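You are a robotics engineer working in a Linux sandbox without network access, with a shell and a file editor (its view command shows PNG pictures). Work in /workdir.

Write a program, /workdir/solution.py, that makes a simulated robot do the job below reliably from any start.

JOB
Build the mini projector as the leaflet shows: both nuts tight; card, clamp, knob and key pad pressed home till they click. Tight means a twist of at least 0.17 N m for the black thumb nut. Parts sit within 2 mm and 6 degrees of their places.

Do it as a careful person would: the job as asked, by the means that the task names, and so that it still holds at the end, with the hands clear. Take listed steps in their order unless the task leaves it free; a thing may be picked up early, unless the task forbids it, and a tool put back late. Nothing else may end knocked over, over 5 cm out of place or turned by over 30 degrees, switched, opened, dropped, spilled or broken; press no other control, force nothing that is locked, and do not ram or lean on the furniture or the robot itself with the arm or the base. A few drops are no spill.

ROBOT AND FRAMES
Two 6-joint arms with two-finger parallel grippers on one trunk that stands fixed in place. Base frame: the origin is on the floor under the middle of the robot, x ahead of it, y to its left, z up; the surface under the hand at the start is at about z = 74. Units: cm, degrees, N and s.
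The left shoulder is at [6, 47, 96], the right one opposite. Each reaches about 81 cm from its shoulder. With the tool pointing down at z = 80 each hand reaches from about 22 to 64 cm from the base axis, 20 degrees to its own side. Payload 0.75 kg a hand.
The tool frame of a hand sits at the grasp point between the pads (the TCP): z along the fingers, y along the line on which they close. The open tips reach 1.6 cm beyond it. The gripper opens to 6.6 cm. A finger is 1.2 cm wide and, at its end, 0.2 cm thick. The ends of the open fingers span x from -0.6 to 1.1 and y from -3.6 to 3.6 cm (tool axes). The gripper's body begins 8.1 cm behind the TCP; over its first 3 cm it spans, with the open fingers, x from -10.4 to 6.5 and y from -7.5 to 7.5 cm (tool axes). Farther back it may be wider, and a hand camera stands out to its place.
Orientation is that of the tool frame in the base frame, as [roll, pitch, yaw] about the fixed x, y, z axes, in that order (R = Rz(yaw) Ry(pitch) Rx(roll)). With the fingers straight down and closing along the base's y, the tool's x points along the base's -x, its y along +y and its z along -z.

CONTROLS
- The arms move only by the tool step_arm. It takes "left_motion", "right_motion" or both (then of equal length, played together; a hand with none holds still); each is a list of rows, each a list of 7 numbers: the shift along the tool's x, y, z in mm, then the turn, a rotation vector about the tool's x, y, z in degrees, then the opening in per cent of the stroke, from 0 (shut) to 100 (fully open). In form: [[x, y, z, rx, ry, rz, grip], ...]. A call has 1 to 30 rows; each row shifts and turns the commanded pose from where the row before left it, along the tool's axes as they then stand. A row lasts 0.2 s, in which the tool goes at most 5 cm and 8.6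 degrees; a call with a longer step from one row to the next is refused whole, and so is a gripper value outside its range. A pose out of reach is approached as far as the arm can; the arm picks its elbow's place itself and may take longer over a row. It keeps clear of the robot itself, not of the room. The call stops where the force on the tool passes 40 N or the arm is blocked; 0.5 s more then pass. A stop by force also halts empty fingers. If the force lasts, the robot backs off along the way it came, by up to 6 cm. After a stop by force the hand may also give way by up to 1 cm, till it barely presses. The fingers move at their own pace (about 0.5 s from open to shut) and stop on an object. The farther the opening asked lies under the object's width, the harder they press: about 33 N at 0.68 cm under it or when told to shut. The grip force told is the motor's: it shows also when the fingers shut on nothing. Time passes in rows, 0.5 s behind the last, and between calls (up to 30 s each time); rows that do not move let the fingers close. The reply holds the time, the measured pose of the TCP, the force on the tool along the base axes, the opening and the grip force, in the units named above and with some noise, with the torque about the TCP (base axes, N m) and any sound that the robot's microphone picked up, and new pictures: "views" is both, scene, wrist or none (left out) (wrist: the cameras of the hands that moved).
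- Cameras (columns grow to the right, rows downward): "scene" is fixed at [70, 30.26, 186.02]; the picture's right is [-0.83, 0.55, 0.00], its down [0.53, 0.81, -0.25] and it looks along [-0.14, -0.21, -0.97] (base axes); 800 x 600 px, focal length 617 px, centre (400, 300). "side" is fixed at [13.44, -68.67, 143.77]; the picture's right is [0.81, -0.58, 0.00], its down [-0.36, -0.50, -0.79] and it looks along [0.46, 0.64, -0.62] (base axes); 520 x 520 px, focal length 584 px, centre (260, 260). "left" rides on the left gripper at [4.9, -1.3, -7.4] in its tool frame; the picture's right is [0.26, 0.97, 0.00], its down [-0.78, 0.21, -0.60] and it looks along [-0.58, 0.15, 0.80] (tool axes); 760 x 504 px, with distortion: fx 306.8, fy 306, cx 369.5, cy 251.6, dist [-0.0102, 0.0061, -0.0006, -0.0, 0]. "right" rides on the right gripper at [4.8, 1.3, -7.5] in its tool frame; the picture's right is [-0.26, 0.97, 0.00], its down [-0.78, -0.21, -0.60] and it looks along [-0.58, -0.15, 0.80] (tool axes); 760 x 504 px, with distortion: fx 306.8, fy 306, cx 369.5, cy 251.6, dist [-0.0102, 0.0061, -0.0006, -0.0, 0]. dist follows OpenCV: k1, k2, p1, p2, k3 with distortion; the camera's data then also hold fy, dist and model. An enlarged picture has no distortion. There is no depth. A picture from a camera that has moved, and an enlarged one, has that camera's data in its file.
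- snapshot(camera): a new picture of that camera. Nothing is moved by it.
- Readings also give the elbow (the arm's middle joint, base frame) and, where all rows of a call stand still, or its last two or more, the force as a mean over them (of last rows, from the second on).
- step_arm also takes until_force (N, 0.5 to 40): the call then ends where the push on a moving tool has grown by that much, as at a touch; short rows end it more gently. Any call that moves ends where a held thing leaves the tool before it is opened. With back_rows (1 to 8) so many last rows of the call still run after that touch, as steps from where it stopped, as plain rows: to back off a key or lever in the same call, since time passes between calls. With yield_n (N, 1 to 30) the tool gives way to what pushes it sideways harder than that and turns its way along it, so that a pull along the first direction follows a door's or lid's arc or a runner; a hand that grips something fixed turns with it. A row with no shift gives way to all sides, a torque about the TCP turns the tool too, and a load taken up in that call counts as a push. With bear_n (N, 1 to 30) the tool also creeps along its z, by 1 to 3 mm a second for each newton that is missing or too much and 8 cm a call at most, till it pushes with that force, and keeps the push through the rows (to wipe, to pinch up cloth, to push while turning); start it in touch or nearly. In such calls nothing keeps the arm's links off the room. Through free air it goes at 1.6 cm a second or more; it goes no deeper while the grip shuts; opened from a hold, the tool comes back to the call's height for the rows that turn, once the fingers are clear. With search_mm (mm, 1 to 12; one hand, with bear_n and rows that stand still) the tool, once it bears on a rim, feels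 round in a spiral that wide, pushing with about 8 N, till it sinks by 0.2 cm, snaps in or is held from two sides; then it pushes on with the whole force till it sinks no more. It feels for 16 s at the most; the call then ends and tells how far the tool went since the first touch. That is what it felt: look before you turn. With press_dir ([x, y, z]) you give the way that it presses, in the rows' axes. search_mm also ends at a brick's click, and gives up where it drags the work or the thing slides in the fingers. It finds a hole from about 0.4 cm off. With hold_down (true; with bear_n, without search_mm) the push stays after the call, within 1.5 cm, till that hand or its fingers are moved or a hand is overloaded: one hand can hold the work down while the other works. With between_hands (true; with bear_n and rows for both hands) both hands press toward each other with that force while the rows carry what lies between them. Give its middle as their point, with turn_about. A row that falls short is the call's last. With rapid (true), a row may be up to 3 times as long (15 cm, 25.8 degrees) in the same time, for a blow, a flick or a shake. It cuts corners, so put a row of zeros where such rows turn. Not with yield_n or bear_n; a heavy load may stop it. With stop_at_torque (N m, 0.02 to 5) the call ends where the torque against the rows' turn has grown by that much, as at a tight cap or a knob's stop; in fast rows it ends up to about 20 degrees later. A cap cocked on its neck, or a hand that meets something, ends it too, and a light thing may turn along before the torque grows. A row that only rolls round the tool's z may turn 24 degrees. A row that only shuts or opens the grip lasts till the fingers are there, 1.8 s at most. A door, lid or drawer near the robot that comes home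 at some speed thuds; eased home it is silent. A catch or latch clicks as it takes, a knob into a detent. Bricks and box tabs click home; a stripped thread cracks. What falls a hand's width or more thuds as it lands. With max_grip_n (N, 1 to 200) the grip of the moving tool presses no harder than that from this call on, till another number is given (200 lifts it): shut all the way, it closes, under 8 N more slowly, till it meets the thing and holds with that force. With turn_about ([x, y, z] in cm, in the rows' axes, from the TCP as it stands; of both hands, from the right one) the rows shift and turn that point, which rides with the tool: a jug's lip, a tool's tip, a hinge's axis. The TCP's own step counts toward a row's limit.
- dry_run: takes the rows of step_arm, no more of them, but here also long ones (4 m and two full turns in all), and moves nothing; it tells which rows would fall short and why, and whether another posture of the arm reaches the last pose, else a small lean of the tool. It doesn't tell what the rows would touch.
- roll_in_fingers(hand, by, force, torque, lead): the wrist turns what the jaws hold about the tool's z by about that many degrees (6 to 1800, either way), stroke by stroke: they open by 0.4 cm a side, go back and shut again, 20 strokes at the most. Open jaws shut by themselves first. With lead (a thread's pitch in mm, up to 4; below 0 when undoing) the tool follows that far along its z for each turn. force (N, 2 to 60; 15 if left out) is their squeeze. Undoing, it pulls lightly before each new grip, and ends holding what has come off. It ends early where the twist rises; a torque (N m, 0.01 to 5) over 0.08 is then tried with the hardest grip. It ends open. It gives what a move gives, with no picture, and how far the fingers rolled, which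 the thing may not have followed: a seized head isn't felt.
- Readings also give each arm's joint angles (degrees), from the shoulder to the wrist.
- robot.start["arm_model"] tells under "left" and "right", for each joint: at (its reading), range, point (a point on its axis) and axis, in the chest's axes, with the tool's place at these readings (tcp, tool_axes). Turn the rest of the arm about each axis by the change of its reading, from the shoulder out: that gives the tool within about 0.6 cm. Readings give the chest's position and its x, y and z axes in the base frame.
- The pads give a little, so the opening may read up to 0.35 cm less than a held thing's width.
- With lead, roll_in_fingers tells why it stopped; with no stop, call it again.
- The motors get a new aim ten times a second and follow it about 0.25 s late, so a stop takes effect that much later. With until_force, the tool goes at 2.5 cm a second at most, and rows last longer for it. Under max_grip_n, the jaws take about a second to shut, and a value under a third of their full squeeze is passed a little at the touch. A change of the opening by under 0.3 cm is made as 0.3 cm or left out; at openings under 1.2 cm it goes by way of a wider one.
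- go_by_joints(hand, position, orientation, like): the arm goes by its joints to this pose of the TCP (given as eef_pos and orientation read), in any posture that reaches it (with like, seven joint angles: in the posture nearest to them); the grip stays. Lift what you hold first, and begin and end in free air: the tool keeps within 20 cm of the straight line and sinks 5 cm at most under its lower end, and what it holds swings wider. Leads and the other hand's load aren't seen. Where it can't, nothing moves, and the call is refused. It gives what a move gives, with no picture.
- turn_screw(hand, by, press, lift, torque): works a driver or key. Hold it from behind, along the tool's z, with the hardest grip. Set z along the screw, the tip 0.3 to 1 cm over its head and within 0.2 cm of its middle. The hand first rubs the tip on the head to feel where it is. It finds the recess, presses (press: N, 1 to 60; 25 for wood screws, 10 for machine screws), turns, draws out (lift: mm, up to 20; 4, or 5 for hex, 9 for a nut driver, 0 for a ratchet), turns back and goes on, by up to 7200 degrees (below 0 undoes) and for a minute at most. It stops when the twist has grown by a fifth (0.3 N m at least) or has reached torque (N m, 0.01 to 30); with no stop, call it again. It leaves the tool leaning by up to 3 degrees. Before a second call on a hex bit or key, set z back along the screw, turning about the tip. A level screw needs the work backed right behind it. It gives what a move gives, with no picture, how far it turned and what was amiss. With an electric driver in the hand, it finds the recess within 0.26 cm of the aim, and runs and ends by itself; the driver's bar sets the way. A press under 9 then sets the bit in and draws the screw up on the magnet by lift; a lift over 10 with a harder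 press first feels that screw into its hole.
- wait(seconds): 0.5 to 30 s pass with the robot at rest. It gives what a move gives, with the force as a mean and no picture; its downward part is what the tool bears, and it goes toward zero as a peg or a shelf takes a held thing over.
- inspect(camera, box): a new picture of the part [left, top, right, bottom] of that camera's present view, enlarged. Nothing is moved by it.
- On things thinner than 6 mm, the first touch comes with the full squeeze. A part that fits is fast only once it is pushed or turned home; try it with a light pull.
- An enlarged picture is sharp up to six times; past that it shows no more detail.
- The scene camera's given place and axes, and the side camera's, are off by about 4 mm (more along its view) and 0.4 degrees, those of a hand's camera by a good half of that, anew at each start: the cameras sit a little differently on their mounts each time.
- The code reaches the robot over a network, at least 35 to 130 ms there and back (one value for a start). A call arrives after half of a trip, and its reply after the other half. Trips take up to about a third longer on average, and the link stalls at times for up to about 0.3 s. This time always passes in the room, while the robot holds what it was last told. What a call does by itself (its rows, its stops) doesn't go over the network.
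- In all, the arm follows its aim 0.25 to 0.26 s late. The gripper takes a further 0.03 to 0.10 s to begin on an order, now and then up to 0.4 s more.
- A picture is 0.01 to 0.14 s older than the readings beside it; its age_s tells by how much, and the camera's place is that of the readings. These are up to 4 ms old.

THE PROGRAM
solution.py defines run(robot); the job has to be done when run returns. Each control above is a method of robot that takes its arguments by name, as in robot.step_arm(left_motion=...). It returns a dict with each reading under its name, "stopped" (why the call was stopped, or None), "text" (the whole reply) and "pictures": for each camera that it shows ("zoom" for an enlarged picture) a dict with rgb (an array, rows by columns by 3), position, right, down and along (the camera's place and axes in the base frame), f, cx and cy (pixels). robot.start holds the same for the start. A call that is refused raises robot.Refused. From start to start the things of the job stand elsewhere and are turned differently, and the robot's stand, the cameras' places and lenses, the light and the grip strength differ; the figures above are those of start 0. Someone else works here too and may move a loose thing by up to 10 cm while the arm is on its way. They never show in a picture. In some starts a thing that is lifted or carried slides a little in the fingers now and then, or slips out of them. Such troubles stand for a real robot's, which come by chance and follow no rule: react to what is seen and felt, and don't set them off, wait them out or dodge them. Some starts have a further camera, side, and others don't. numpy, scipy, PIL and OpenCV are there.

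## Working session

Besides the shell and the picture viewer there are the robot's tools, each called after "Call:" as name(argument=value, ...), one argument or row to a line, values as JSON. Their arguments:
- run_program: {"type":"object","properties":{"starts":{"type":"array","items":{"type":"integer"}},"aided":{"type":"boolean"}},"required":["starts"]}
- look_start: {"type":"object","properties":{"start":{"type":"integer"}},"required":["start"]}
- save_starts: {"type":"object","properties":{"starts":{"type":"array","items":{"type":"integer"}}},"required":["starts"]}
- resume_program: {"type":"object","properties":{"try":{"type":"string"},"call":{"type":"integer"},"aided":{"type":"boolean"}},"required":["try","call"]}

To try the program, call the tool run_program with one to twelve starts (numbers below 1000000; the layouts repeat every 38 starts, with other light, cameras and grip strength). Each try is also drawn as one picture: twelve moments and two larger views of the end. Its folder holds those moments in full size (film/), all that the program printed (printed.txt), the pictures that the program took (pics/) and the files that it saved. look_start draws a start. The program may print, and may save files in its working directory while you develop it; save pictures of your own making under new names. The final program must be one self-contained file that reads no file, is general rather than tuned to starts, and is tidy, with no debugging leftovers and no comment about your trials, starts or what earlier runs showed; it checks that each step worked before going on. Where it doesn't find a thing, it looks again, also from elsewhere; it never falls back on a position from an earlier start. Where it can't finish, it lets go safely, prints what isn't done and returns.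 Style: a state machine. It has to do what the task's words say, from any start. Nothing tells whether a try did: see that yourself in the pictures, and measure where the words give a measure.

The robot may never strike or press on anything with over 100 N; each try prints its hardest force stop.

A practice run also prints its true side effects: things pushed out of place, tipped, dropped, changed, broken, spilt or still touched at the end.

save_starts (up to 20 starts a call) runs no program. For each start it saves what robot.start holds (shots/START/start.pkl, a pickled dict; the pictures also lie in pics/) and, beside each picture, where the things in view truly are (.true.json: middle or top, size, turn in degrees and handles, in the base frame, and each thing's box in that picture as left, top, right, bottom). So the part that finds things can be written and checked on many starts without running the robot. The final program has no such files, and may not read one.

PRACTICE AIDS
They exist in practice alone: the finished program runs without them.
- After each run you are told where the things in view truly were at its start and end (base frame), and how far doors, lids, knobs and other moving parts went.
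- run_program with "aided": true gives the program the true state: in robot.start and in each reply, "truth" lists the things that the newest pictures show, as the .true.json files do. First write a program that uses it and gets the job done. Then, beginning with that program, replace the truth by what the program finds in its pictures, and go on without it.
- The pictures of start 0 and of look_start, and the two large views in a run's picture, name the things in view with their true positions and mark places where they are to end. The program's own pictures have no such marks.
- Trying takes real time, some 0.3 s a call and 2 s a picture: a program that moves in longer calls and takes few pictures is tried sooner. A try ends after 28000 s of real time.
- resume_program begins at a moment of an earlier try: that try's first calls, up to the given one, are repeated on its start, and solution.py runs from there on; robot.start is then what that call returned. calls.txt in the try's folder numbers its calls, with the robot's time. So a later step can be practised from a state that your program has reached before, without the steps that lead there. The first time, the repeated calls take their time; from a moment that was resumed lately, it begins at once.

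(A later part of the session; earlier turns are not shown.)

Call:
run_program(
  starts=[101,102,103,104,105,106,107,108,109,110,111,112],
  aided=true,
)

```text
start 101: the program ran to its end; ended at 1320 s after 791 calls; force stops 0; side effects: none; picture: runs/044_start101/film.png
truly, at the start (base frame, cm): projector chassis middle [40.0, 10.2, 77.5], turned -72.0 degrees; finned lamp block middle [36.5, 40.4, 76.2], turned -51.0 degrees; reflector funnel middle [48.1, 62.6, 76.2], turned 147.0 degrees; grooved lens plate middle [53.9, 45.7, 76.8], turned -70.0 degrees; orange heat filter middle [56.6, 38.1, 76.8], turned -70.0 degrees; blue picture panel middle [52.5, 49.4, 76.8], turned -70.0 degrees; grooved lens plate middle [58.0, 34.4, 76.8], turned -70.0 degrees; green framed mirror middle [55.3, 41.9, 76.8], turned -70.0 degrees; cooling fan middle [56.4, 22.4, 76.0], turned -102.0 degrees; green main board middle [68.6, 39.9, 75.0], turned 29.0 degrees; speaker middle [54.3, 15.5, 75.1], turned -61.0 degrees; projector lens middle [66.2, 4.1, 75.8], turned -117.0 degrees; white projector cover middle [69.2, -22.8, 77.4], turned 104.0 degrees; red driver card middle [34.0, 25.6, 75.8], turned -111.0 degrees; yellow lens clamp middle [54.0, 8.4, 74.6], turned 46.0 degrees; black thumb nut middle [63.5, 13.1, 74.6], turned -109.0 degrees
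truly, at the end (base frame, cm): projector chassis middle [39.0, 12.8, 77.5], turned 60.0 degrees; finned lamp block middle [33.1, 7.3, 77.0], turned 60.0 degrees; reflector funnel middle [34.5, 9.9, 77.0], turned 60.0 degrees; grooved lens plate middle [35.7, 11.9, 77.0], turned 60.0 degrees; orange heat filter middle [36.4, 13.1, 77.0], turned 60.0 degrees; blue picture panel middle [37.1, 14.3, 77.0], turned 60.0 degrees; grooved lens plate middle [37.8, 15.6, 77.0], turned 60.0 degrees; green framed mirror middle [39.8, 19.0, 77.0], turned -75.0 degrees; cooling fan middle [38.6, 5.4, 76.8], turned -120.0 degrees; green main board middle [40.5, 8.5, 76.3], turned 60.0 degrees; speaker middle [42.7, 12.2, 75.9], turned 60.0 degrees; projector lens middle [45.9, 15.4, 77.4], turned 59.0 degrees; white projector cover middle [39.0, 12.7, 79.0], turned 60.0 degrees; red driver card middle [39.4, 8.7, 76.8], turned -120.0 degrees; yellow lens clamp middle [43.7, 16.7, 77.2], turned 60.0 degrees; black thumb nut middle [39.1, 3.0, 80.6], turned -29.0 degrees

start 102: the program ran to its end; ended at 1157 s after 699 calls; force stops 0; side effects: none; picture: runs/044_start102/film.png
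truly, at the start (base frame, cm): projector chassis middle [43.8, 2.0, 77.5], turned 94.0 degrees; finned lamp block middle [53.0, 33.7, 76.2], turned -37.0 degrees; reflector funnel middle [28.1, -2.6, 76.2], turned -163.0 degrees; grooved lens plate middle [43.2, 42.0, 76.8], turned -86.0 degrees; orange heat filter middle [43.7, 34.0, 76.8], turned -86.0 degrees; blue picture panel middle [43.0, 46.0, 76.8], turned -86.0 degrees; grooved lens plate middle [44.0, 30.0, 76.8], turned -86.0 degrees; green framed mirror middle [43.5, 38.0, 76.8], turned -86.0 degrees; cooling fan middle [26.5, 53.5, 76.0], turned 175.0 degrees; green main board middle [21.0, 36.5, 75.0], turned -34.0 degrees; speaker middle [48.6, 18.9, 75.1], turned -53.0 degrees; projector lens middle [21.0, 14.1, 75.8], turned -7.0 degrees; white projector cover middle [45.9, -21.2, 77.4], turned -82.0 degrees; red driver card middle [32.9, 17.6, 75.8], turned -125.0 degrees; yellow lens clamp middle [26.5, 5.5, 74.6], turned -117.0 degrees; black thumb nut middle [32.9, -20.1, 74.6], turned -99.0 degrees
truly, at the end (base frame, cm): projector chassis middle [36.6, 8.3, 77.5], turned -124.0 degrees; finned lamp block middle [42.9, 13.4, 77.0], turned -124.0 degrees; reflector funnel middle [41.3, 11.0, 77.0], turned -124.0 degrees; grooved lens plate middle [40.0, 9.0, 77.0], turned -124.0 degrees; orange heat filter middle [39.2, 7.9, 77.0], turned 56.0 degrees; blue picture panel middle [38.4, 6.7, 77.0], turned 56.0 degrees; grooved lens plate middle [37.6, 5.5, 77.0], turned 56.0 degrees; green framed mirror middle [35.3, 2.2, 77.0], turned -79.0 degrees; cooling fan middle [37.6, 15.7, 76.8], turned 56.0 degrees; speaker middle [33.0, 9.2, 75.9], turned 56.0 degrees; projector lens middle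 [29.5, 6.2, 77.4], turned -125.0 degrees; white projector cover middle [36.6, 8.4, 79.0], turned -124.0 degrees; red driver card middle [36.5, 12.4, 76.8], turned -125.0 degrees; yellow lens clamp middle [31.6, 4.7, 77.2], turned -125.0 degrees; black thumb nut middle [36.1, -1.3, 80.6], turned -33.0 degrees; black thumb nut middle [37.2, 18.1, 80.6], turned -15.0 degrees

start 103: the program ran to its end; ended at 1210 s after 719 calls; force stops 0; side effects: none; picture: runs/044_start103/film.png
truly, at the start (base frame, cm): projector chassis middle [26.1, 10.9, 77.5], turned -106.0 degrees; finned lamp block middle [47.3, 8.8, 76.2], turned -169.0 degrees; reflector funnel middle [53.3, 24.4, 76.2], turned -179.0 degrees; grooved lens plate middle [42.2, 38.9, 76.8], turned -88.0 degrees; orange heat filter middle [42.5, 30.9, 76.8], turned -88.0 degrees; blue picture panel middle [42.1, 42.9, 76.8], turned -88.0 degrees; grooved lens plate middle [42.6, 26.9, 76.8], turned -88.0 degrees; green framed mirror middle [42.3, 34.9, 76.8], turned -88.0 degrees; cooling fan middle [35.1, 52.8, 76.0], turned -132.0 degrees; green main board middle [41.0, -4.4, 75.0], turned 74.0 degrees; speaker middle [24.3, 29.4, 75.1], turned 76.0 degrees; projector lens middle [32.7, -16.0, 75.8], turned 77.0 degrees; white projector cover middle [40.6, -29.8, 77.4], turned 90.0 degrees; red driver card middle [31.0, 32.4, 75.8], turned -117.0 degrees; yellow lens clamp middle [39.8, 13.7, 74.6], turned 152.0 degrees; black thumb nut middle [54.1, -6.0, 74.6], turned -10.0 degrees
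truly, at the end (base frame, cm): projector chassis middle [33.3, 2.3, 77.5], turned 4.0 degrees; finned lamp block middle [25.5, 4.1, 77.0], turned 4.0 degrees; reflector funnel middle [28.4, 4.3, 77.0], turned 4.0 degrees; grooved lens plate middle [30.8, 4.5, 77.0], turned 4.0 degrees; orange heat filter middle [32.1, 4.6, 77.0], turned 4.0 degrees; blue picture panel middle [33.5, 4.7, 77.0], turned 4.0 degrees; grooved lens plate middle [34.9, 4.8, 77.0], turned 4.0 degrees; green framed mirror middle [38.9, 5.1, 77.0], turned 49.0 degrees; cooling fan middle [26.9, -1.5, 76.8], turned -176.0 degrees; green main board middle [30.7, -1.4, 76.3], turned 4.0 degrees; speaker middle [34.9, -1.1, 75.9], turned -176.0 degrees; projector lens middle [39.5, -2.0, 77.4], turned 4.0 degrees; white projector cover middle [33.3, 2.3, 79.0], turned 4.0 degrees; red driver card middle [30.2, -0.4, 76.8], turned -177.0 degrees; yellow lens clamp middle [39.2, 0.6, 77.2], turned -177.0 degrees; black thumb nut middle [25.3, -3.3, 80.6], turned -24.0 degrees

start 104: the program ran to its end; ended at 1174 s after 724 calls; force stops 0; side effects: none; picture: runs/044_start104/film.png
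truly, at the start (base frame, cm): projector chassis middle [39.8, -1.2, 77.5], turned -96.0 degrees; finned lamp block middle [51.4, 15.0, 76.2], turned -103.0 degrees; reflector funnel middle [27.2, 2.2, 76.2], turned 19.0 degrees; grooved lens plate middle [46.0, 41.2, 76.8], turned -81.0 degrees; orange heat filter middle [47.3, 33.3, 76.8], turned -81.0 degrees; blue picture panel middle [45.4, 45.2, 76.8], turned -81.0 degrees; grooved lens plate middle [47.9, 29.4, 76.8], turned -81.0 degrees; green framed mirror middle [46.6, 37.3, 76.8], turned -81.0 degrees; cooling fan middle [56.8, 25.8, 76.0], turned -180.0 degrees; green main board middle [25.2, 32.2, 75.0], turned -10.0 degrees; speaker middle [39.4, 17.5, 75.1], turned -91.0 degrees; projector lens middle [56.9, 2.6, 75.8], turned 89.0 degrees; white projector cover middle [57.1, -23.8, 77.4], turned -87.0 degrees; red driver card middle [25.6, 15.5, 75.8], turned -93.0 degrees; yellow lens clamp middle [23.3, -6.7, 74.6], turned 151.0 degrees; black thumb nut middle [28.9, -28.9, 74.6], turned 86.0 degrees
truly, at the end (base frame, cm): projector chassis middle [32.0, 4.0, 77.5], turned -147.0 degrees; finned lamp block middle [39.8, 6.2, 77.0], turned -147.0 degrees; reflector funnel middle [37.3, 4.6, 77.0], turned -147.0 degrees; grooved lens plate middle [35.3, 3.3, 77.0], turned -147.0 degrees; orange heat filter middle [34.2, 2.5, 77.0], turned -147.0 degrees; blue picture panel middle [33.0, 1.8, 77.0], turned -147.0 degrees; grooved lens plate middle [31.8, 1.0, 77.0], turned -147.0 degrees; green framed mirror middle [28.5, -1.2, 77.0], turned -102.0 degrees; cooling fan middle [35.7, 10.4, 76.8], turned -147.0 degrees; green main board middle [32.5, 8.5, 76.3], turned -147.0 degrees; speaker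 middle [29.0, 6.2, 75.9], turned 33.0 degrees; projector lens middle [24.6, 4.7, 77.4], turned -147.0 degrees; white projector cover middle [32.0, 4.0, 79.0], turned -147.0 degrees; red driver card middle [33.4, 7.8, 76.8], turned 33.0 degrees; yellow lens clamp middle [26.0, 2.5, 77.2], turned -147.0 degrees; black thumb nut middle [27.8, -4.8, 80.6], turned 70.0 degrees

start 105: the program ran to its end; ended at 1192 s after 728 calls; force stops 0; side effects: none; picture: runs/044_start105/film.png
truly, at the start (base frame, cm): projector chassis middle [49.5, -3.9, 77.5], turned -156.0 degrees; finned lamp block middle [35.1, 25.2, 76.2], turned -156.0 degrees; reflector funnel middle [41.1, 30.4, 76.2], turned 6.0 degrees; grooved lens plate middle [53.0, 26.6, 76.8], turned -104.0 degrees; orange heat filter middle [51.1, 18.8, 76.8], turned -104.0 degrees; blue picture panel middle [54.0, 30.5, 76.8], turned -104.0 degrees; grooved lens plate middle [50.1, 15.0, 76.8], turned -104.0 degrees; green framed mirror middle [52.1, 22.7, 76.8], turned -104.0 degrees; cooling fan middle [42.4, 41.4, 76.0], turned 4.0 degrees; green main board middle [25.7, 5.3, 75.0], turned -69.0 degrees; speaker middle [33.8, -0.7, 75.1], turned 80.0 degrees; projector lens middle [34.8, -44.8, 75.8], turned -68.0 degrees; white projector cover middle [48.0, -32.4, 77.4], turned -89.0 degrees; red driver card middle [33.4, 16.7, 75.8], turned -91.0 degrees; yellow lens clamp middle [22.3, -19.7, 76.4], turned -83.0 degrees; black thumb nut middle [33.7, -33.3, 74.6], turned -62.0 degrees
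truly, at the end (base frame, cm): projector chassis middle [33.7, -3.2, 77.5], turned -64.0 degrees; finned lamp block middle [32.4, 4.7, 77.0], turned -64.0 degrees; reflector funnel middle [33.7, 2.1, 77.0], turned -64.0 degrees; grooved lens plate middle [34.7, 0.0, 77.0], turned -64.0 degrees; orange heat filter middle [35.4, -1.3, 77.0], turned -64.0 degrees; blue picture panel middle [36.0, -2.5, 77.0], turned 116.0 degrees; grooved lens plate middle [36.6, -3.8, 77.0], turned -64.0 degrees; green framed mirror middle [38.4, -7.4, 77.0], turned 161.0 degrees; cooling fan middle [27.8, 1.2, 76.8], turned -64.0 degrees; green main board middle [29.3, -2.2, 76.3], turned -63.0 degrees; speaker middle [31.1, -6.0, 75.9], turned -64.0 degrees; projector lens middle [32.0, -10.5, 77.4], turned -62.0 degrees; white projector cover middle [33.7, -3.2, 79.0], turned -64.0 degrees; red driver card middle [30.1, -1.3, 76.8], turned -64.0 degrees; yellow lens clamp middle [34.3, -9.4, 77.2], turned -64.0 degrees; black thumb nut middle [41.8, -8.5, 80.6], turned -148.0 degrees

start 106: the program ran to its end; ended at 1105 s after 671 calls; force stops 0; side effects: none; picture: runs/044_start106/film.png
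truly, at the start (base frame, cm): projector chassis middle [43.4, -0.2, 77.5], turned -92.0 degrees; finned lamp block middle [52.3, 14.0, 76.2], turned 89.0 degrees; reflector funnel middle [31.1, -0.3, 76.2], turned 137.0 degrees; grooved lens plate middle [50.5, 35.2, 76.8], turned -79.0 degrees; orange heat filter middle [52.0, 27.4, 76.8], turned -79.0 degrees; blue picture panel middle [49.8, 39.2, 76.8], turned -79.0 degrees; grooved lens plate middle [52.7, 23.4, 76.8], turned -79.0 degrees; green framed mirror middle [51.3, 31.3, 76.8], turned -79.0 degrees; cooling fan middle [61.5, 7.1, 76.0], turned 50.0 degrees; green main board middle [62.0, 26.0, 75.0], turned -70.0 degrees; speaker middle [67.9, 34.8, 75.1], turned 151.0 degrees; projector lens middle [57.3, -4.7, 75.8], turned -85.0 degrees; white projector cover middle [54.9, -23.4, 77.4], turned -95.0 degrees; red driver card middle [32.3, 15.7, 75.8], turned -52.0 degrees; yellow lens clamp middle [55.4, 4.5, 74.6], turned 40.0 degrees; black thumb nut middle [37.8, -25.6, 74.6], turned 148.0 degrees
truly, at the end (base frame, cm): projector chassis middle [33.4, -2.5, 77.5], turned -76.0 degrees; finned lamp block middle [33.9, 5.6, 77.0], turned -76.0 degrees; reflector funnel middle [34.6, 2.7, 77.0], turned -77.0 degrees; grooved lens plate middle [35.1, 0.4, 77.0], turned -76.0 degrees; orange heat filter middle [35.5, -1.0, 77.0], turned -76.0 degrees; blue picture panel middle [35.9, -2.3, 77.0], turned 104.0 degrees; grooved lens plate middle [36.1, -3.7, 77.0], turned -76.0 degrees; green framed mirror middle [37.1, -7.6, 77.0], turned 149.0 degrees; cooling fan middle [28.6, 3.1, 76.8], turned -76.0 degrees; green main board middle [29.3, -0.5, 76.3], turned -76.0 degrees; speaker middle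 [30.3, -4.6, 75.9], turned 104.0 degrees; projector lens middle [30.2, -9.2, 77.4], turned -76.0 degrees; white projector cover middle [33.4, -2.4, 79.0], turned -76.0 degrees; red driver card middle [30.3, 0.1, 76.8], turned 103.0 degrees; yellow lens clamp middle [32.7, -8.6, 77.2], turned -76.0 degrees; black thumb nut middle [40.2, -9.4, 80.6], turned 93.0 degrees

start 107: the program ran to its end; ended at 1092 s after 668 calls; force stops 0; side effects: none; picture: runs/044_start107/film.png
truly, at the start (base frame, cm): projector chassis middle [36.0, 14.3, 77.5], turned 175.0 degrees; finned lamp block middle [30.5, 44.3, 76.2], turned 50.0 degrees; reflector funnel middle [63.8, 41.7, 76.2], turned -163.0 degrees; grooved lens plate middle [47.5, 44.3, 76.8], turned -88.0 degrees; orange heat filter middle [47.8, 36.3, 76.8], turned -88.0 degrees; blue picture panel middle [47.4, 48.3, 76.8], turned -88.0 degrees; grooved lens plate middle [48.0, 32.3, 76.8], turned -88.0 degrees; green framed mirror middle [47.7, 40.3, 76.8], turned -88.0 degrees; cooling fan middle [23.9, 35.2, 76.0], turned -119.0 degrees; green main board middle [59.6, 52.0, 75.0], turned -6.0 degrees; speaker middle [51.5, 19.8, 75.1], turned 14.0 degrees; projector lens middle [53.7, -2.5, 75.8], turned 165.0 degrees; white projector cover middle [62.0, -22.2, 77.4], turned -105.0 degrees; red driver card middle [26.7, 28.0, 75.8], turned -94.0 degrees; yellow lens clamp middle [36.0, -34.5, 74.6], turned -76.0 degrees; black thumb nut middle [42.9, -20.8, 74.6], turned 42.0 degrees
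truly, at the end (base frame, cm): projector chassis middle [31.9, 6.0, 77.5], turned -162.0 degrees; finned lamp block middle [40.0, 6.1, 77.0], turned -162.0 degrees; reflector funnel middle [37.2, 5.2, 77.0], turned -162.0 degrees; grooved lens plate middle [35.0, 4.4, 77.0], turned -162.0 degrees; orange heat filter middle [33.6, 4.0, 77.0], turned -162.0 degrees; blue picture panel middle [32.3, 3.6, 77.0], turned -162.0 degrees; grooved lens plate middle [31.0, 3.1, 77.0], turned -162.0 degrees; green framed mirror middle [27.2, 1.9, 77.0], turned -117.0 degrees; cooling fan middle [37.2, 11.2, 76.8], turned -162.0 degrees; green main board middle [33.6, 10.2, 76.3], turned -162.0 degrees; speaker middle [29.6, 8.9, 75.9], turned -162.0 degrees; projector lens middle [25.0, 8.7, 77.4], turned -162.0 degrees; white projector cover middle [31.9, 6.0, 79.0], turned -162.0 degrees; red driver card middle [34.3, 9.3, 76.8], turned -162.0 degrees; yellow lens clamp middle [25.8, 6.2, 77.2], turned -162.0 degrees; black thumb nut middle [25.6, -1.3, 80.6], turned 55.0 degrees

start 108: the program ran to its end; ended at 1582 s after 925 calls; force stops 0; side effects: none; picture: runs/044_start108/film.png
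truly, at the start (base frame, cm): projector chassis middle [46.0, 14.6, 77.5], turned -91.0 degrees; finned lamp block middle [39.5, 51.3, 76.2], turned 25.0 degrees; reflector funnel middle [30.1, 43.5, 76.2], turned -108.0 degrees; grooved lens plate middle [52.0, 47.6, 76.8], turned -88.0 degrees; orange heat filter middle [52.2, 39.6, 76.8], turned -88.0 degrees; blue picture panel middle [51.8, 51.6, 76.8], turned -88.0 degrees; grooved lens plate middle [52.3, 35.6, 76.8], turned -88.0 degrees; green framed mirror middle [52.1, 43.6, 76.8], turned -88.0 degrees; cooling fan middle [62.1, 19.9, 76.0], turned 122.0 degrees; green main board middle [43.3, 36.8, 75.0], turned 121.0 degrees; speaker middle [48.6, 61.4, 75.1], turned 25.0 degrees; projector lens middle [32.0, 18.1, 75.8], turned -149.0 degrees; white projector cover middle [65.4, -20.8, 77.4], turned 80.0 degrees; red driver card middle [33.9, 28.8, 75.8], turned -88.0 degrees; yellow lens clamp middle [38.1, -19.6, 74.6], turned 44.0 degrees; black thumb nut middle [55.7, 8.4, 74.6], turned 124.0 degrees
truly, at the end (base frame, cm): projector chassis middle [33.9, 7.1, 77.5], turned -144.0 degrees; finned lamp block middle [41.6, 9.6, 77.0], turned -144.0 degrees; reflector funnel middle [39.2, 7.9, 77.0], turned -144.0 degrees; grooved lens plate middle [37.3, 6.6, 77.0], turned -144.0 degrees; orange heat filter middle [36.2, 5.7, 77.0], turned -144.0 degrees; blue picture panel middle [35.0, 4.9, 77.0], turned -144.0 degrees; grooved lens plate middle [33.9, 4.1, 77.0], turned -144.0 degrees; green framed mirror middle [30.7, 1.8, 77.0], turned -99.0 degrees; cooling fan middle [37.4, 13.6, 76.8], turned -144.0 degrees; green main board middle [34.3, 11.6, 76.3], turned -144.0 degrees; speaker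 middle [30.8, 9.2, 75.9], turned -144.0 degrees; projector lens middle [26.5, 7.5, 77.4], turned -144.0 degrees; white projector cover middle [33.9, 7.1, 79.0], turned -144.0 degrees; red driver card middle [35.2, 10.9, 76.8], turned 35.0 degrees; yellow lens clamp middle [28.0, 5.4, 77.2], turned 36.0 degrees; black thumb nut middle [37.8, 16.1, 80.6], turned -30.0 degrees

start 109: the program ran to its end; ended at 1248 s after 740 calls; force stops 0; side effects: none; picture: runs/044_start109/film.png
truly, at the start (base frame, cm): projector chassis middle [44.6, 18.8, 77.5], turned -90.0 degrees; finned lamp block middle [36.8, 44.4, 76.2], turned -17.0 degrees; reflector funnel middle [57.4, 24.3, 76.2], turned -9.0 degrees; grooved lens plate middle [53.6, 52.8, 76.8], turned -92.0 degrees; orange heat filter middle [53.4, 44.8, 76.8], turned -92.0 degrees; blue picture panel middle [53.8, 56.8, 76.8], turned -92.0 degrees; grooved lens plate middle [53.3, 40.8, 76.8], turned -92.0 degrees; green framed mirror middle [53.5, 48.8, 76.8], turned -92.0 degrees; cooling fan middle [59.9, 14.7, 76.0], turned 172.0 degrees; green main board middle [61.8, 43.4, 75.0], turned -85.0 degrees; speaker middle [45.0, 59.6, 75.1], turned -165.0 degrees; projector lens middle [42.2, -28.3, 75.8], turned -40.0 degrees; white projector cover middle [60.0, -21.4, 77.4], turned -163.0 degrees; red driver card middle [40.8, 33.3, 75.8], turned -104.0 degrees; yellow lens clamp middle [29.7, 27.0, 74.6], turned -34.0 degrees; black thumb nut middle [30.9, -9.3, 74.6], turned 93.0 degrees
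truly, at the end (base frame, cm): projector chassis middle [34.3, 15.7, 77.5], turned 68.0 degrees; finned lamp block middle [29.2, 9.5, 77.0], turned 68.0 degrees; reflector funnel middle [30.2, 12.2, 77.0], turned 68.0 degrees; grooved lens plate middle [31.1, 14.4, 77.0], turned 68.0 degrees; orange heat filter middle [31.7, 15.7, 77.0], turned 68.0 degrees; blue picture panel middle [32.2, 17.0, 77.0], turned 68.0 degrees; grooved lens plate middle [32.7, 18.3, 77.0], turned 68.0 degrees; green framed mirror middle [34.2, 22.0, 77.0], turned -67.0 degrees; cooling fan middle [34.8, 8.3, 76.8], turned 68.0 degrees; green main board middle [36.4, 11.7, 76.3], turned 68.0 degrees; speaker middle [38.0, 15.5, 75.9], turned -112.0 degrees; projector lens middle [40.8, 19.2, 77.4], turned 68.0 degrees; white projector cover middle [34.3, 15.7, 79.0], turned 68.0 degrees; red driver card middle [35.2, 11.7, 76.8], turned -113.0 degrees; yellow lens clamp middle [38.4, 20.3, 77.2], turned -112.0 degrees; black thumb nut middle [35.7, 6.0, 80.6], turned 44.0 degrees

start 110: the program ran to its end; ended at 1224 s after 748 calls; force stops 0; side effects: none; picture: runs/044_start110/film.png
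truly, at the start (base frame, cm): projector chassis middle [48.6, 5.6, 77.5], turned 24.0 degrees; finned lamp block middle [57.6, 45.5, 76.2], turned 114.0 degrees; reflector funnel middle [56.1, 36.5, 76.2], turned -39.0 degrees; grooved lens plate middle [45.3, 35.3, 76.8], turned -105.0 degrees; orange heat filter middle [43.3, 27.5, 76.8], turned -105.0 degrees; blue picture panel middle [46.4, 39.1, 76.8], turned -105.0 degrees; grooved lens plate middle [42.2, 23.7, 76.8], turned -105.0 degrees; green framed mirror middle [44.3, 31.4, 76.8], turned -105.0 degrees; cooling fan middle [31.2, 41.2, 76.0], turned -69.0 degrees; green main board middle [32.1, 11.8, 75.0], turned 77.0 degrees; speaker middle [29.0, 29.0, 75.1], turned -158.0 degrees; projector lens middle [47.2, -10.3, 75.8], turned -163.0 degrees; white projector cover middle [45.7, -34.4, 77.4], turned 93.0 degrees; red driver card middle [28.0, 19.9, 75.8], turned -92.0 degrees; yellow lens clamp middle [30.3, -0.4, 74.6], turned 57.0 degrees; black thumb nut middle [36.0, -44.7, 74.6], turned 177.0 degrees
truly, at the end (base frame, cm): projector chassis middle [33.4, 4.0, 77.5], turned -99.0 degrees; finned lamp block middle [37.0, 11.1, 77.0], turned -99.0 degrees; reflector funnel middle [36.5, 8.2, 77.0], turned -99.0 degrees; grooved lens plate middle [36.1, 5.9, 77.0], turned -99.0 degrees; orange heat filter middle [35.9, 4.5, 77.0], turned 80.0 degrees; blue picture panel middle [35.7, 3.1, 77.0], turned 81.0 degrees; grooved lens plate middle [35.4, 1.8, 77.0], turned 80.0 degrees; green framed mirror middle [34.8, -2.2, 77.0], turned 126.0 degrees; cooling fan middle [31.2, 11.0, 76.8], turned 81.0 degrees; green main board middle [30.4, 7.4, 76.3], turned -99.0 degrees; speaker middle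 [29.7, 3.2, 75.9], turned 81.0 degrees; projector lens middle [27.8, -0.9, 77.4], turned -100.0 degrees; white projector cover middle [33.3, 3.9, 79.0], turned -99.0 degrees; red driver card middle [31.5, 7.6, 76.8], turned -100.0 degrees; yellow lens clamp middle [30.4, -1.4, 77.2], turned 81.0 degrees; black thumb nut middle [37.0, -5.1, 80.6], turned 0.0 degrees

start 111: the program ran to its end; ended at 1235 s after 721 calls; force stops 0; side effects: none; picture: runs/044_start111/film.png
truly, at the start (base frame, cm): projector chassis middle [47.2, 1.9, 77.5], turned -178.0 degrees; finned lamp block middle [67.6, 17.5, 76.2], turned 88.0 degrees; reflector funnel middle [34.5, 32.8, 76.2], turned -39.0 degrees; grooved lens plate middle [49.1, 30.8, 76.8], turned -92.0 degrees; orange heat filter middle [48.9, 22.8, 76.8], turned -92.0 degrees; blue picture panel middle [49.2, 34.8, 76.8], turned -92.0 degrees; grooved lens plate middle [48.8, 18.8, 76.8], turned -92.0 degrees; green framed mirror middle [49.0, 26.8, 76.8], turned -92.0 degrees; cooling fan middle [33.2, 14.7, 76.0], turned 128.0 degrees; green main board middle [23.7, 4.0, 75.0], turned 54.0 degrees; speaker middle [30.2, 24.1, 75.1], turned -113.0 degrees; projector lens middle [24.0, -4.3, 75.8], turned 161.0 degrees; white projector cover middle [52.9, -32.9, 77.4], turned -99.0 degrees; red driver card middle [24.2, 14.2, 75.8], turned -61.0 degrees; yellow lens clamp middle [31.5, -0.6, 74.6], turned -120.0 degrees; black thumb nut middle [36.0, -9.3, 74.6], turned 65.0 degrees
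truly, at the end (base frame, cm): projector chassis middle [32.8, 2.8, 77.5], turned -136.0 degrees; finned lamp block middle [40.0, 6.5, 77.0], turned -136.0 degrees; reflector funnel middle [37.9, 4.4, 77.0], turned -136.0 degrees; grooved lens plate middle [36.2, 2.8, 77.0], turned -136.0 degrees; orange heat filter middle [35.2, 1.8, 77.0], turned 44.0 degrees; blue picture panel middle [34.2, 0.8, 77.0], turned 44.0 degrees; grooved lens plate middle [33.2, -0.2, 77.0], turned 44.0 degrees; green framed mirror middle [30.3, -2.9, 77.0], turned 89.0 degrees; cooling fan middle [35.2, 9.8, 76.8], turned -136.0 degrees; green main board middle [32.4, 7.4, 76.3], turned -136.0 degrees; speaker middle [29.4, 4.5, 75.9], turned 44.0 degrees; projector lens middle [25.3, 2.2, 77.4], turned -136.0 degrees; white projector cover middle [32.8, 2.8, 79.0], turned -136.0 degrees; red driver card middle [33.5, 6.9, 76.8], turned 43.0 degrees; yellow lens clamp middle [27.2, 0.3, 77.2], turned -136.0 degrees; black thumb nut middle [30.3, -6.5, 80.6], turned -74.0 degrees

start 112: the program ran to its end; ended at 1098 s after 690 calls; force stops 0; side effects: none; picture: runs/044_start112/film.png
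truly, at the start (base frame, cm): projector chassis middle [49.5, -1.1, 77.5], turned -111.0 degrees; finned lamp block middle [27.1, 0.0, 76.2], turned -180.0 degrees; reflector funnel middle [63.8, 14.4, 76.2], turned -11.0 degrees; grooved lens plate middle [52.2, 35.2, 76.8], turned -96.0 degrees; orange heat filter middle [51.4, 27.3, 76.8], turned -96.0 degrees; blue picture panel middle [52.6, 39.2, 76.8], turned -96.0 degrees; grooved lens plate middle [51.0, 23.3, 76.8], turned -96.0 degrees; green framed mirror middle [51.8, 31.3, 76.8], turned -96.0 degrees; cooling fan middle [33.2, 32.4, 76.0], turned -75.0 degrees; green main board middle [39.5, 21.4, 75.0], turned 71.0 degrees; speaker middle [63.3, 20.7, 75.1], turned -83.0 degrees; projector lens middle [52.7, -19.0, 75.8], turned 21.0 degrees; white projector cover middle [64.8, -38.3, 77.4], turned 174.0 degrees; red driver card middle [30.8, 16.2, 75.8], turned -53.0 degrees; yellow lens clamp middle [62.4, -22.0, 74.6], turned -55.0 degrees; black thumb nut middle [37.9, -32.2, 74.6], turned 48.0 degrees
truly, at the end (base frame, cm): projector chassis middle [36.6, 1.4, 77.5], turned -105.0 degrees; finned lamp block middle [40.9, 8.2, 77.0], turned -105.0 degrees; reflector funnel middle [40.2, 5.3, 77.0], turned -104.0 degrees; grooved lens plate middle [39.6, 3.1, 77.0], turned -105.0 degrees; orange heat filter middle [39.2, 1.7, 77.0], turned 75.0 degrees; blue picture panel middle [38.9, 0.4, 77.0], turned -105.0 degrees; grooved lens plate middle [38.5, -1.0, 77.0], turned -105.0 degrees; green framed mirror middle [37.5, -4.9, 77.0], turned 120.0 degrees; cooling fan middle [35.1, 8.6, 76.8], turned 76.0 degrees; green main board middle [34.0, 5.1, 76.3], turned -105.0 degrees; speaker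 middle [33.0, 1.0, 75.9], turned -105.0 degrees; projector lens middle [30.7, -3.0, 77.4], turned -104.0 degrees; white projector cover middle [36.6, 1.4, 79.0], turned -105.0 degrees; red driver card middle [35.2, 5.2, 76.8], turned 75.0 degrees; yellow lens clamp middle [33.1, -3.7, 77.2], turned -104.0 degrees; black thumb nut middle [39.4, -7.9, 80.6], turned -150.0 degrees
```

```bash
cd /workdir/dev && cp -r ../src ../data/src_044 && export OMP_NUM_THREADS=1 OPENBLAS_NUM_THREADS=1 && python short.py 044 | cut -c1-900
```

```text
101 t1312 cpu145 snaps 4 nuts ['2169/0.28', '2182/0.26'] | the projector is built | c42 carry: clamp has been moved; ROCK1:fan*2; SEATED fan [0.9 -2.3 2.0] OFF
102 t1148 cpu107 snaps 4 nuts ['2181/0.26', '2160/0.26'] | the projector is built | ROCK1:nut
103 t1200 cpu126 snaps 4 nuts ['2184/0.32', '2180/0.29'] | the projector is built | SWEEP; push:keypad
104 t1164 cpu108 snaps 4 nuts ['2176/0.29', '2169/0.32'] | the projector is built | 
105 t1184 cpu120 snaps 4 nuts ['2195/0.28', '2182/0.24'] | the projector is built | c44 grasp: board has moved; c49 approach: board is not where it was; ROCK1:card; ROCK1:mirror; push:keypad
106 t1097 cpu99 snaps 4 nuts ['2225/0.26', '2168/0.26'] | the projector is built | ROCK1:board
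107 t1082 cpu105 snaps 4 nuts ['2168/0.33', '2172/0.30'] | the projector is built | c56 set_down: left arm held thing left tool; ROCK1:nut; ROCK2:nut
108 t1573 cpu239 snaps 4 nuts ['2178/0.26', '2162/0.30'] | the projector is built | c134 lift: left arm held thing left tool; c236 carry: left arm held thing left tool; c296 grasp: funnel has moved; c301 approach: funnel is not where it was; ROCK1:blue; ROCK2:blue; ROCK1:keypad; ROCK2:keypad; push:keypad
109 t1238 cpu107 snaps 4 nuts ['2228/0.31', '2175/0.30'] | the projector is built | 
110 t1214 cpu104 snaps 4 nuts ['2180/0.26', '2182/0.20'] | the projector is built | ROCK1:fan; ROCK2:fan*2; ROCK1:fan; ROCK2:fan; SEATED fan [0.1 -1.7 2.0] OFF
111 t1226 cpu108 snaps 4 nuts ['2248/0.27', '2231/0.28'] | the projector is built | ROCK1:cover
112 t1090 cpu98 snaps 4 nuts ['2233/0.30', '2172/0.26'] | the projector is built | ROCK1:lens; ROCK1:cover; ROCK2:cover; push:keypad; push:knob
```

```bash
cd /workdir; ls; ls runs | tail -30; grep -n -i "twist\|nut" runs/044_start110/log.txt | tail -40
```

```text
build.sh
data
dev
pics
runs
shots
solution.py
src
start0
040_start84
040_start85
040_start86
040_start87
041_start88
042_start100
042_start89
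042_start90
042_start91
042_start92
042_start93
042_start94
042_start95
042_start96
042_start97
042_start98
042_start99
043_start97
044_start101
044_start102
044_start103
044_start104
044_start105
044_start106
044_start107
044_start108
044_start109
044_start110
044_start111
044_start112
593:   turns nut [0.00]
596:   see #181 nut 0.43 d=[0.7 0.3 0.1] [-0.2 0.2 0.2] err [-14 -34 -60]
601:   see #182 nut 0.51 d=[1.5 2.0 -1.1] [-2.2 1.0 -0.2] err [151 56 33]
606:   plan nut left w2.2 lean25->(52,24)25 + left w2.2 lean0->(33,13)0
608:   see #183 nut 0.48 d=[-0.8 -1.6 -1.4] [0.1 -0.1 3.9] err [150 55 -61]
609:   turns nut [0.00]
612:   see #184 nut 0.46 d=[0.6 -1.1 -0.9] [-0.1 0.0 1.0] err [150 54 -61]
617:   see #185 nut 0.49 d=[2.2 -1.0 -1.2] [1.3 3.0 -0.3] err [149 293 27]
622:   plan nut left w2.2 lean0->(33,13)0
624:   see #186 nut 0.48 d=[0.2 0.6 -1.9] [0.3 0.3 1.7] err [150 296 -62]
625:   turns nut [0.00]
628:   see #187 nut 0.50 d=[0.8 -1.0 -2.4] [0.3 0.4 0.3] err [151 295 -62]
633:   see #188 nut 0.38 d=[-1.0 -0.3 -1.8] [1.4 -7.1 0.3] err [-42 187 51]
637:   see #190 nut 0.37 d=[-0.6 -0.2 -0.8] [-0.1 -0.9 -1.0] err [-40 189 22]
642:   see #192 nut 0.36 d=[-0.1 -0.0 -0.4] [-0.3 -3.9 -0.3] err [-42 189 5]
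647:   stroke 318.94 twist 0.05 z 82.16 q6 -159 open 2.02 f 32.9 F[1 -3 1] [0.19 -0.08 2.10] 
650:   stroke 638.45 twist 0.01 z 82.23 q6 -160 open 2.08 f 32.7 F[1 0 -0] [0.04 0.11 2.17] 
653:   stroke 957.57 twist 0.06 z 82.35 q6 -159 open 2.07 f 33.0 F[1 -3 -0] [0.10 0.04 2.29] 
656:   stroke 1276.11 twist 0.02 z 82.27 q6 -159 open 2.02 f 33.0 F[1 -4 0] [0.29 -0.12 2.21] 
659:   stroke 1595.87 twist 0.05 z 82.32 q6 -160 open 2.08 f 33.3 F[1 -0 0] [0.09 0.10 2.26] 
662:   stroke 1914.92 twist 0.09 z 82.30 q6 -159 open 2.06 f 32.5 F[0 -4 -1] [0.36 -0.14 2.23] 
668:   stroke 2161.59 twist -0.19 z 82.20 q6 -87 open 2.04 f 32.3 F[-0 1 0] [-0.05 0.26 2.13]  the torque grew by the amount asked; th
669:   stroke 2161.59 twist 0.17 z 82.20 q6 -88 open 2.02 f 33.0 F[0 1 0] [-0.03 0.27 2.13] 
670:   stroke 2161.59 twist 0.22 z 82.20 q6 -90 open 2.02 f 33.1 F[-0 1 0] [-0.06 0.26 2.13] 
671:   stroke 2161.59 twist 0.24 z 82.21 q6 -93 open 2.02 f 32.9 F[-0 -0 1] [-0.11 0.26 2.14] 
672:   stroke 2161.59 twist 0.05 z 82.19 q6 -96 open 1.99 f 32.9 F[1 -0 3] [-0.16 0.26 2.12] 
676:   stroke 2170.72 twist -0.27 z 82.16 q6 151 open 1.99 f 32.9 F[1 -4 -4] [-0.28 -0.07 2.09] the torque grew by the amount asked; the
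677:   stroke 2170.72 twist -0.03 z 82.16 q6 149 open 1.98 f 32.8 F[1 -3 -3] [-0.31 -0.07 2.09] 
678:   stroke 2170.72 twist -0.02 z 82.16 q6 147 open 1.95 f 33.6 F[-0 -3 1] [-0.36 -0.09 2.09] 
679:   stroke 2170.72 twist -0.01 z 82.17 q6 144 open 1.91 f 32.5 F[1 -3 -4] [-0.31 -0.12 2.10] 
680:   stroke 2170.72 twist 0.04 z 82.17 q6 142 open 1.89 f 32.7 F[-0 -3 -0] [-0.35 -0.13 2.10] 
684:   stroke 2177.68 twist -0.24 z 82.21 q6 153 open 1.96 f 33.9 F[2 -5 -4] [-0.39 -0.05 2.14] the torque grew by the amount asked; the
685:   stroke 2177.68 twist -0.03 z 82.21 q6 152 open 1.92 f 33.1 F[1 -3 -5] [-0.34 -0.12 2.14] 
686:   stroke 2177.68 twist -0.05 z 82.20 q6 149 open 1.88 f 33.2 F[1 -4 -3] [-0.42 -0.12 2.12] 
687:   stroke 2177.68 twist 0.04 z 82.19 q6 147 open 1.86 f 33.3 F[0 -3 -1] [-0.44 -0.12 2.11] 
688:   stroke 2177.68 twist 0.05 z 82.22 q6 144 open 1.83 f 33.3 F[1 -3 -0] [-0.48 -0.13 2.14] 
692:   stroke 2182.10 twist -0.16 z 82.13 q6 156 open 2.04 f 32.5 F[1 -2 -1] [-0.13 -0.08 2.06] the torque grew by the amount asked; the
693:   stroke 2182.10 twist 0.20 z 82.14 q6 154 open 2.02 f 33.5 F[1 -1 -1] [-0.10 -0.09 2.06] 
696:   VERIFY #204 nut snug 0.42 loose 0.44 [0.2 0.9 -0.4] [0.6 -1.2 -4.8]
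697:   SEATED nut [165.1 100.5 -1.0] OFF
```

```bash
cd /workdir; grep -n "def " src/80_job.py
```

```text
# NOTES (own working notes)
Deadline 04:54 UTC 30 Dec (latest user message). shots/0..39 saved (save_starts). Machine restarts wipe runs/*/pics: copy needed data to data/
19:    def __init__(self, robot):
26:    def run(self):
39:    def holding(self):
43:    def seating(self):
47:    def clicked(self):
52:    def carried(self, arm):
55:    def travel(self, arm, pose):
66:        def pose_at(t, tuck):
83:    def corners(self, arm):
86:    def headroom(self, arm):
90:    def rise(self, arm):
99:    def park(self, arm):
109:    def take_over(self, hand):
117:    def viewpoint(self, arm, point, distance, swing, slope):
130:    def peer(self, arm, point, distance, swing, slope=0.3):
139:    def look(self, thing, slacks, least=0.27):
147:    def audit(self):
154:    def calibrate(self):
169:    def survey(self):
178:    def seek(self, eye):
184:    def needed(self):
189:    def sweep(self):
205:    def examine(self):
223:    def lose(self, thing):
232:    def choose(self):
257:    def prepare(self):
277:    def next_step(self):
284:    def make_room(self, wanted):
294:    def carry_on(self):
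307:    def approach(self):
325:    def grasp(self):
353:    def lift(self):
364:    def fingers_full(self):
367:    def check_hold(self, view, lead=1.18):
375:    def goal(self):
382:    def close_view(self):
385:    def sight(self, host_in_view=True, lead=1.18):
392:    def sight_work(self, view):
399:    def shown(self, pose):
407:    def beside(self, pose):
411:        def cost(T):
419:    def carry(self):
436:    def height(self):
440:    def way_down(self, gate):
446:    def set_down(self):
453:    def insert(self):
472:    def rock_down(self, levels):
484:    def work_in(self):
496:    def press(self):
508:    def release(self):
528:    def withdraw(self, opening):
538:    def round_nut(self):
543:    def return_to_nut(self):
556:    def regrip(self):
577:    def screw(self):
600:    def push_home(self):
627:    def seat(self):
631:    def shows_seated(self):
661:    def verify(self):
677:    def recover(self):
696:    def let_go(self):
712:    def finish(self):
717:def run(robot):
```

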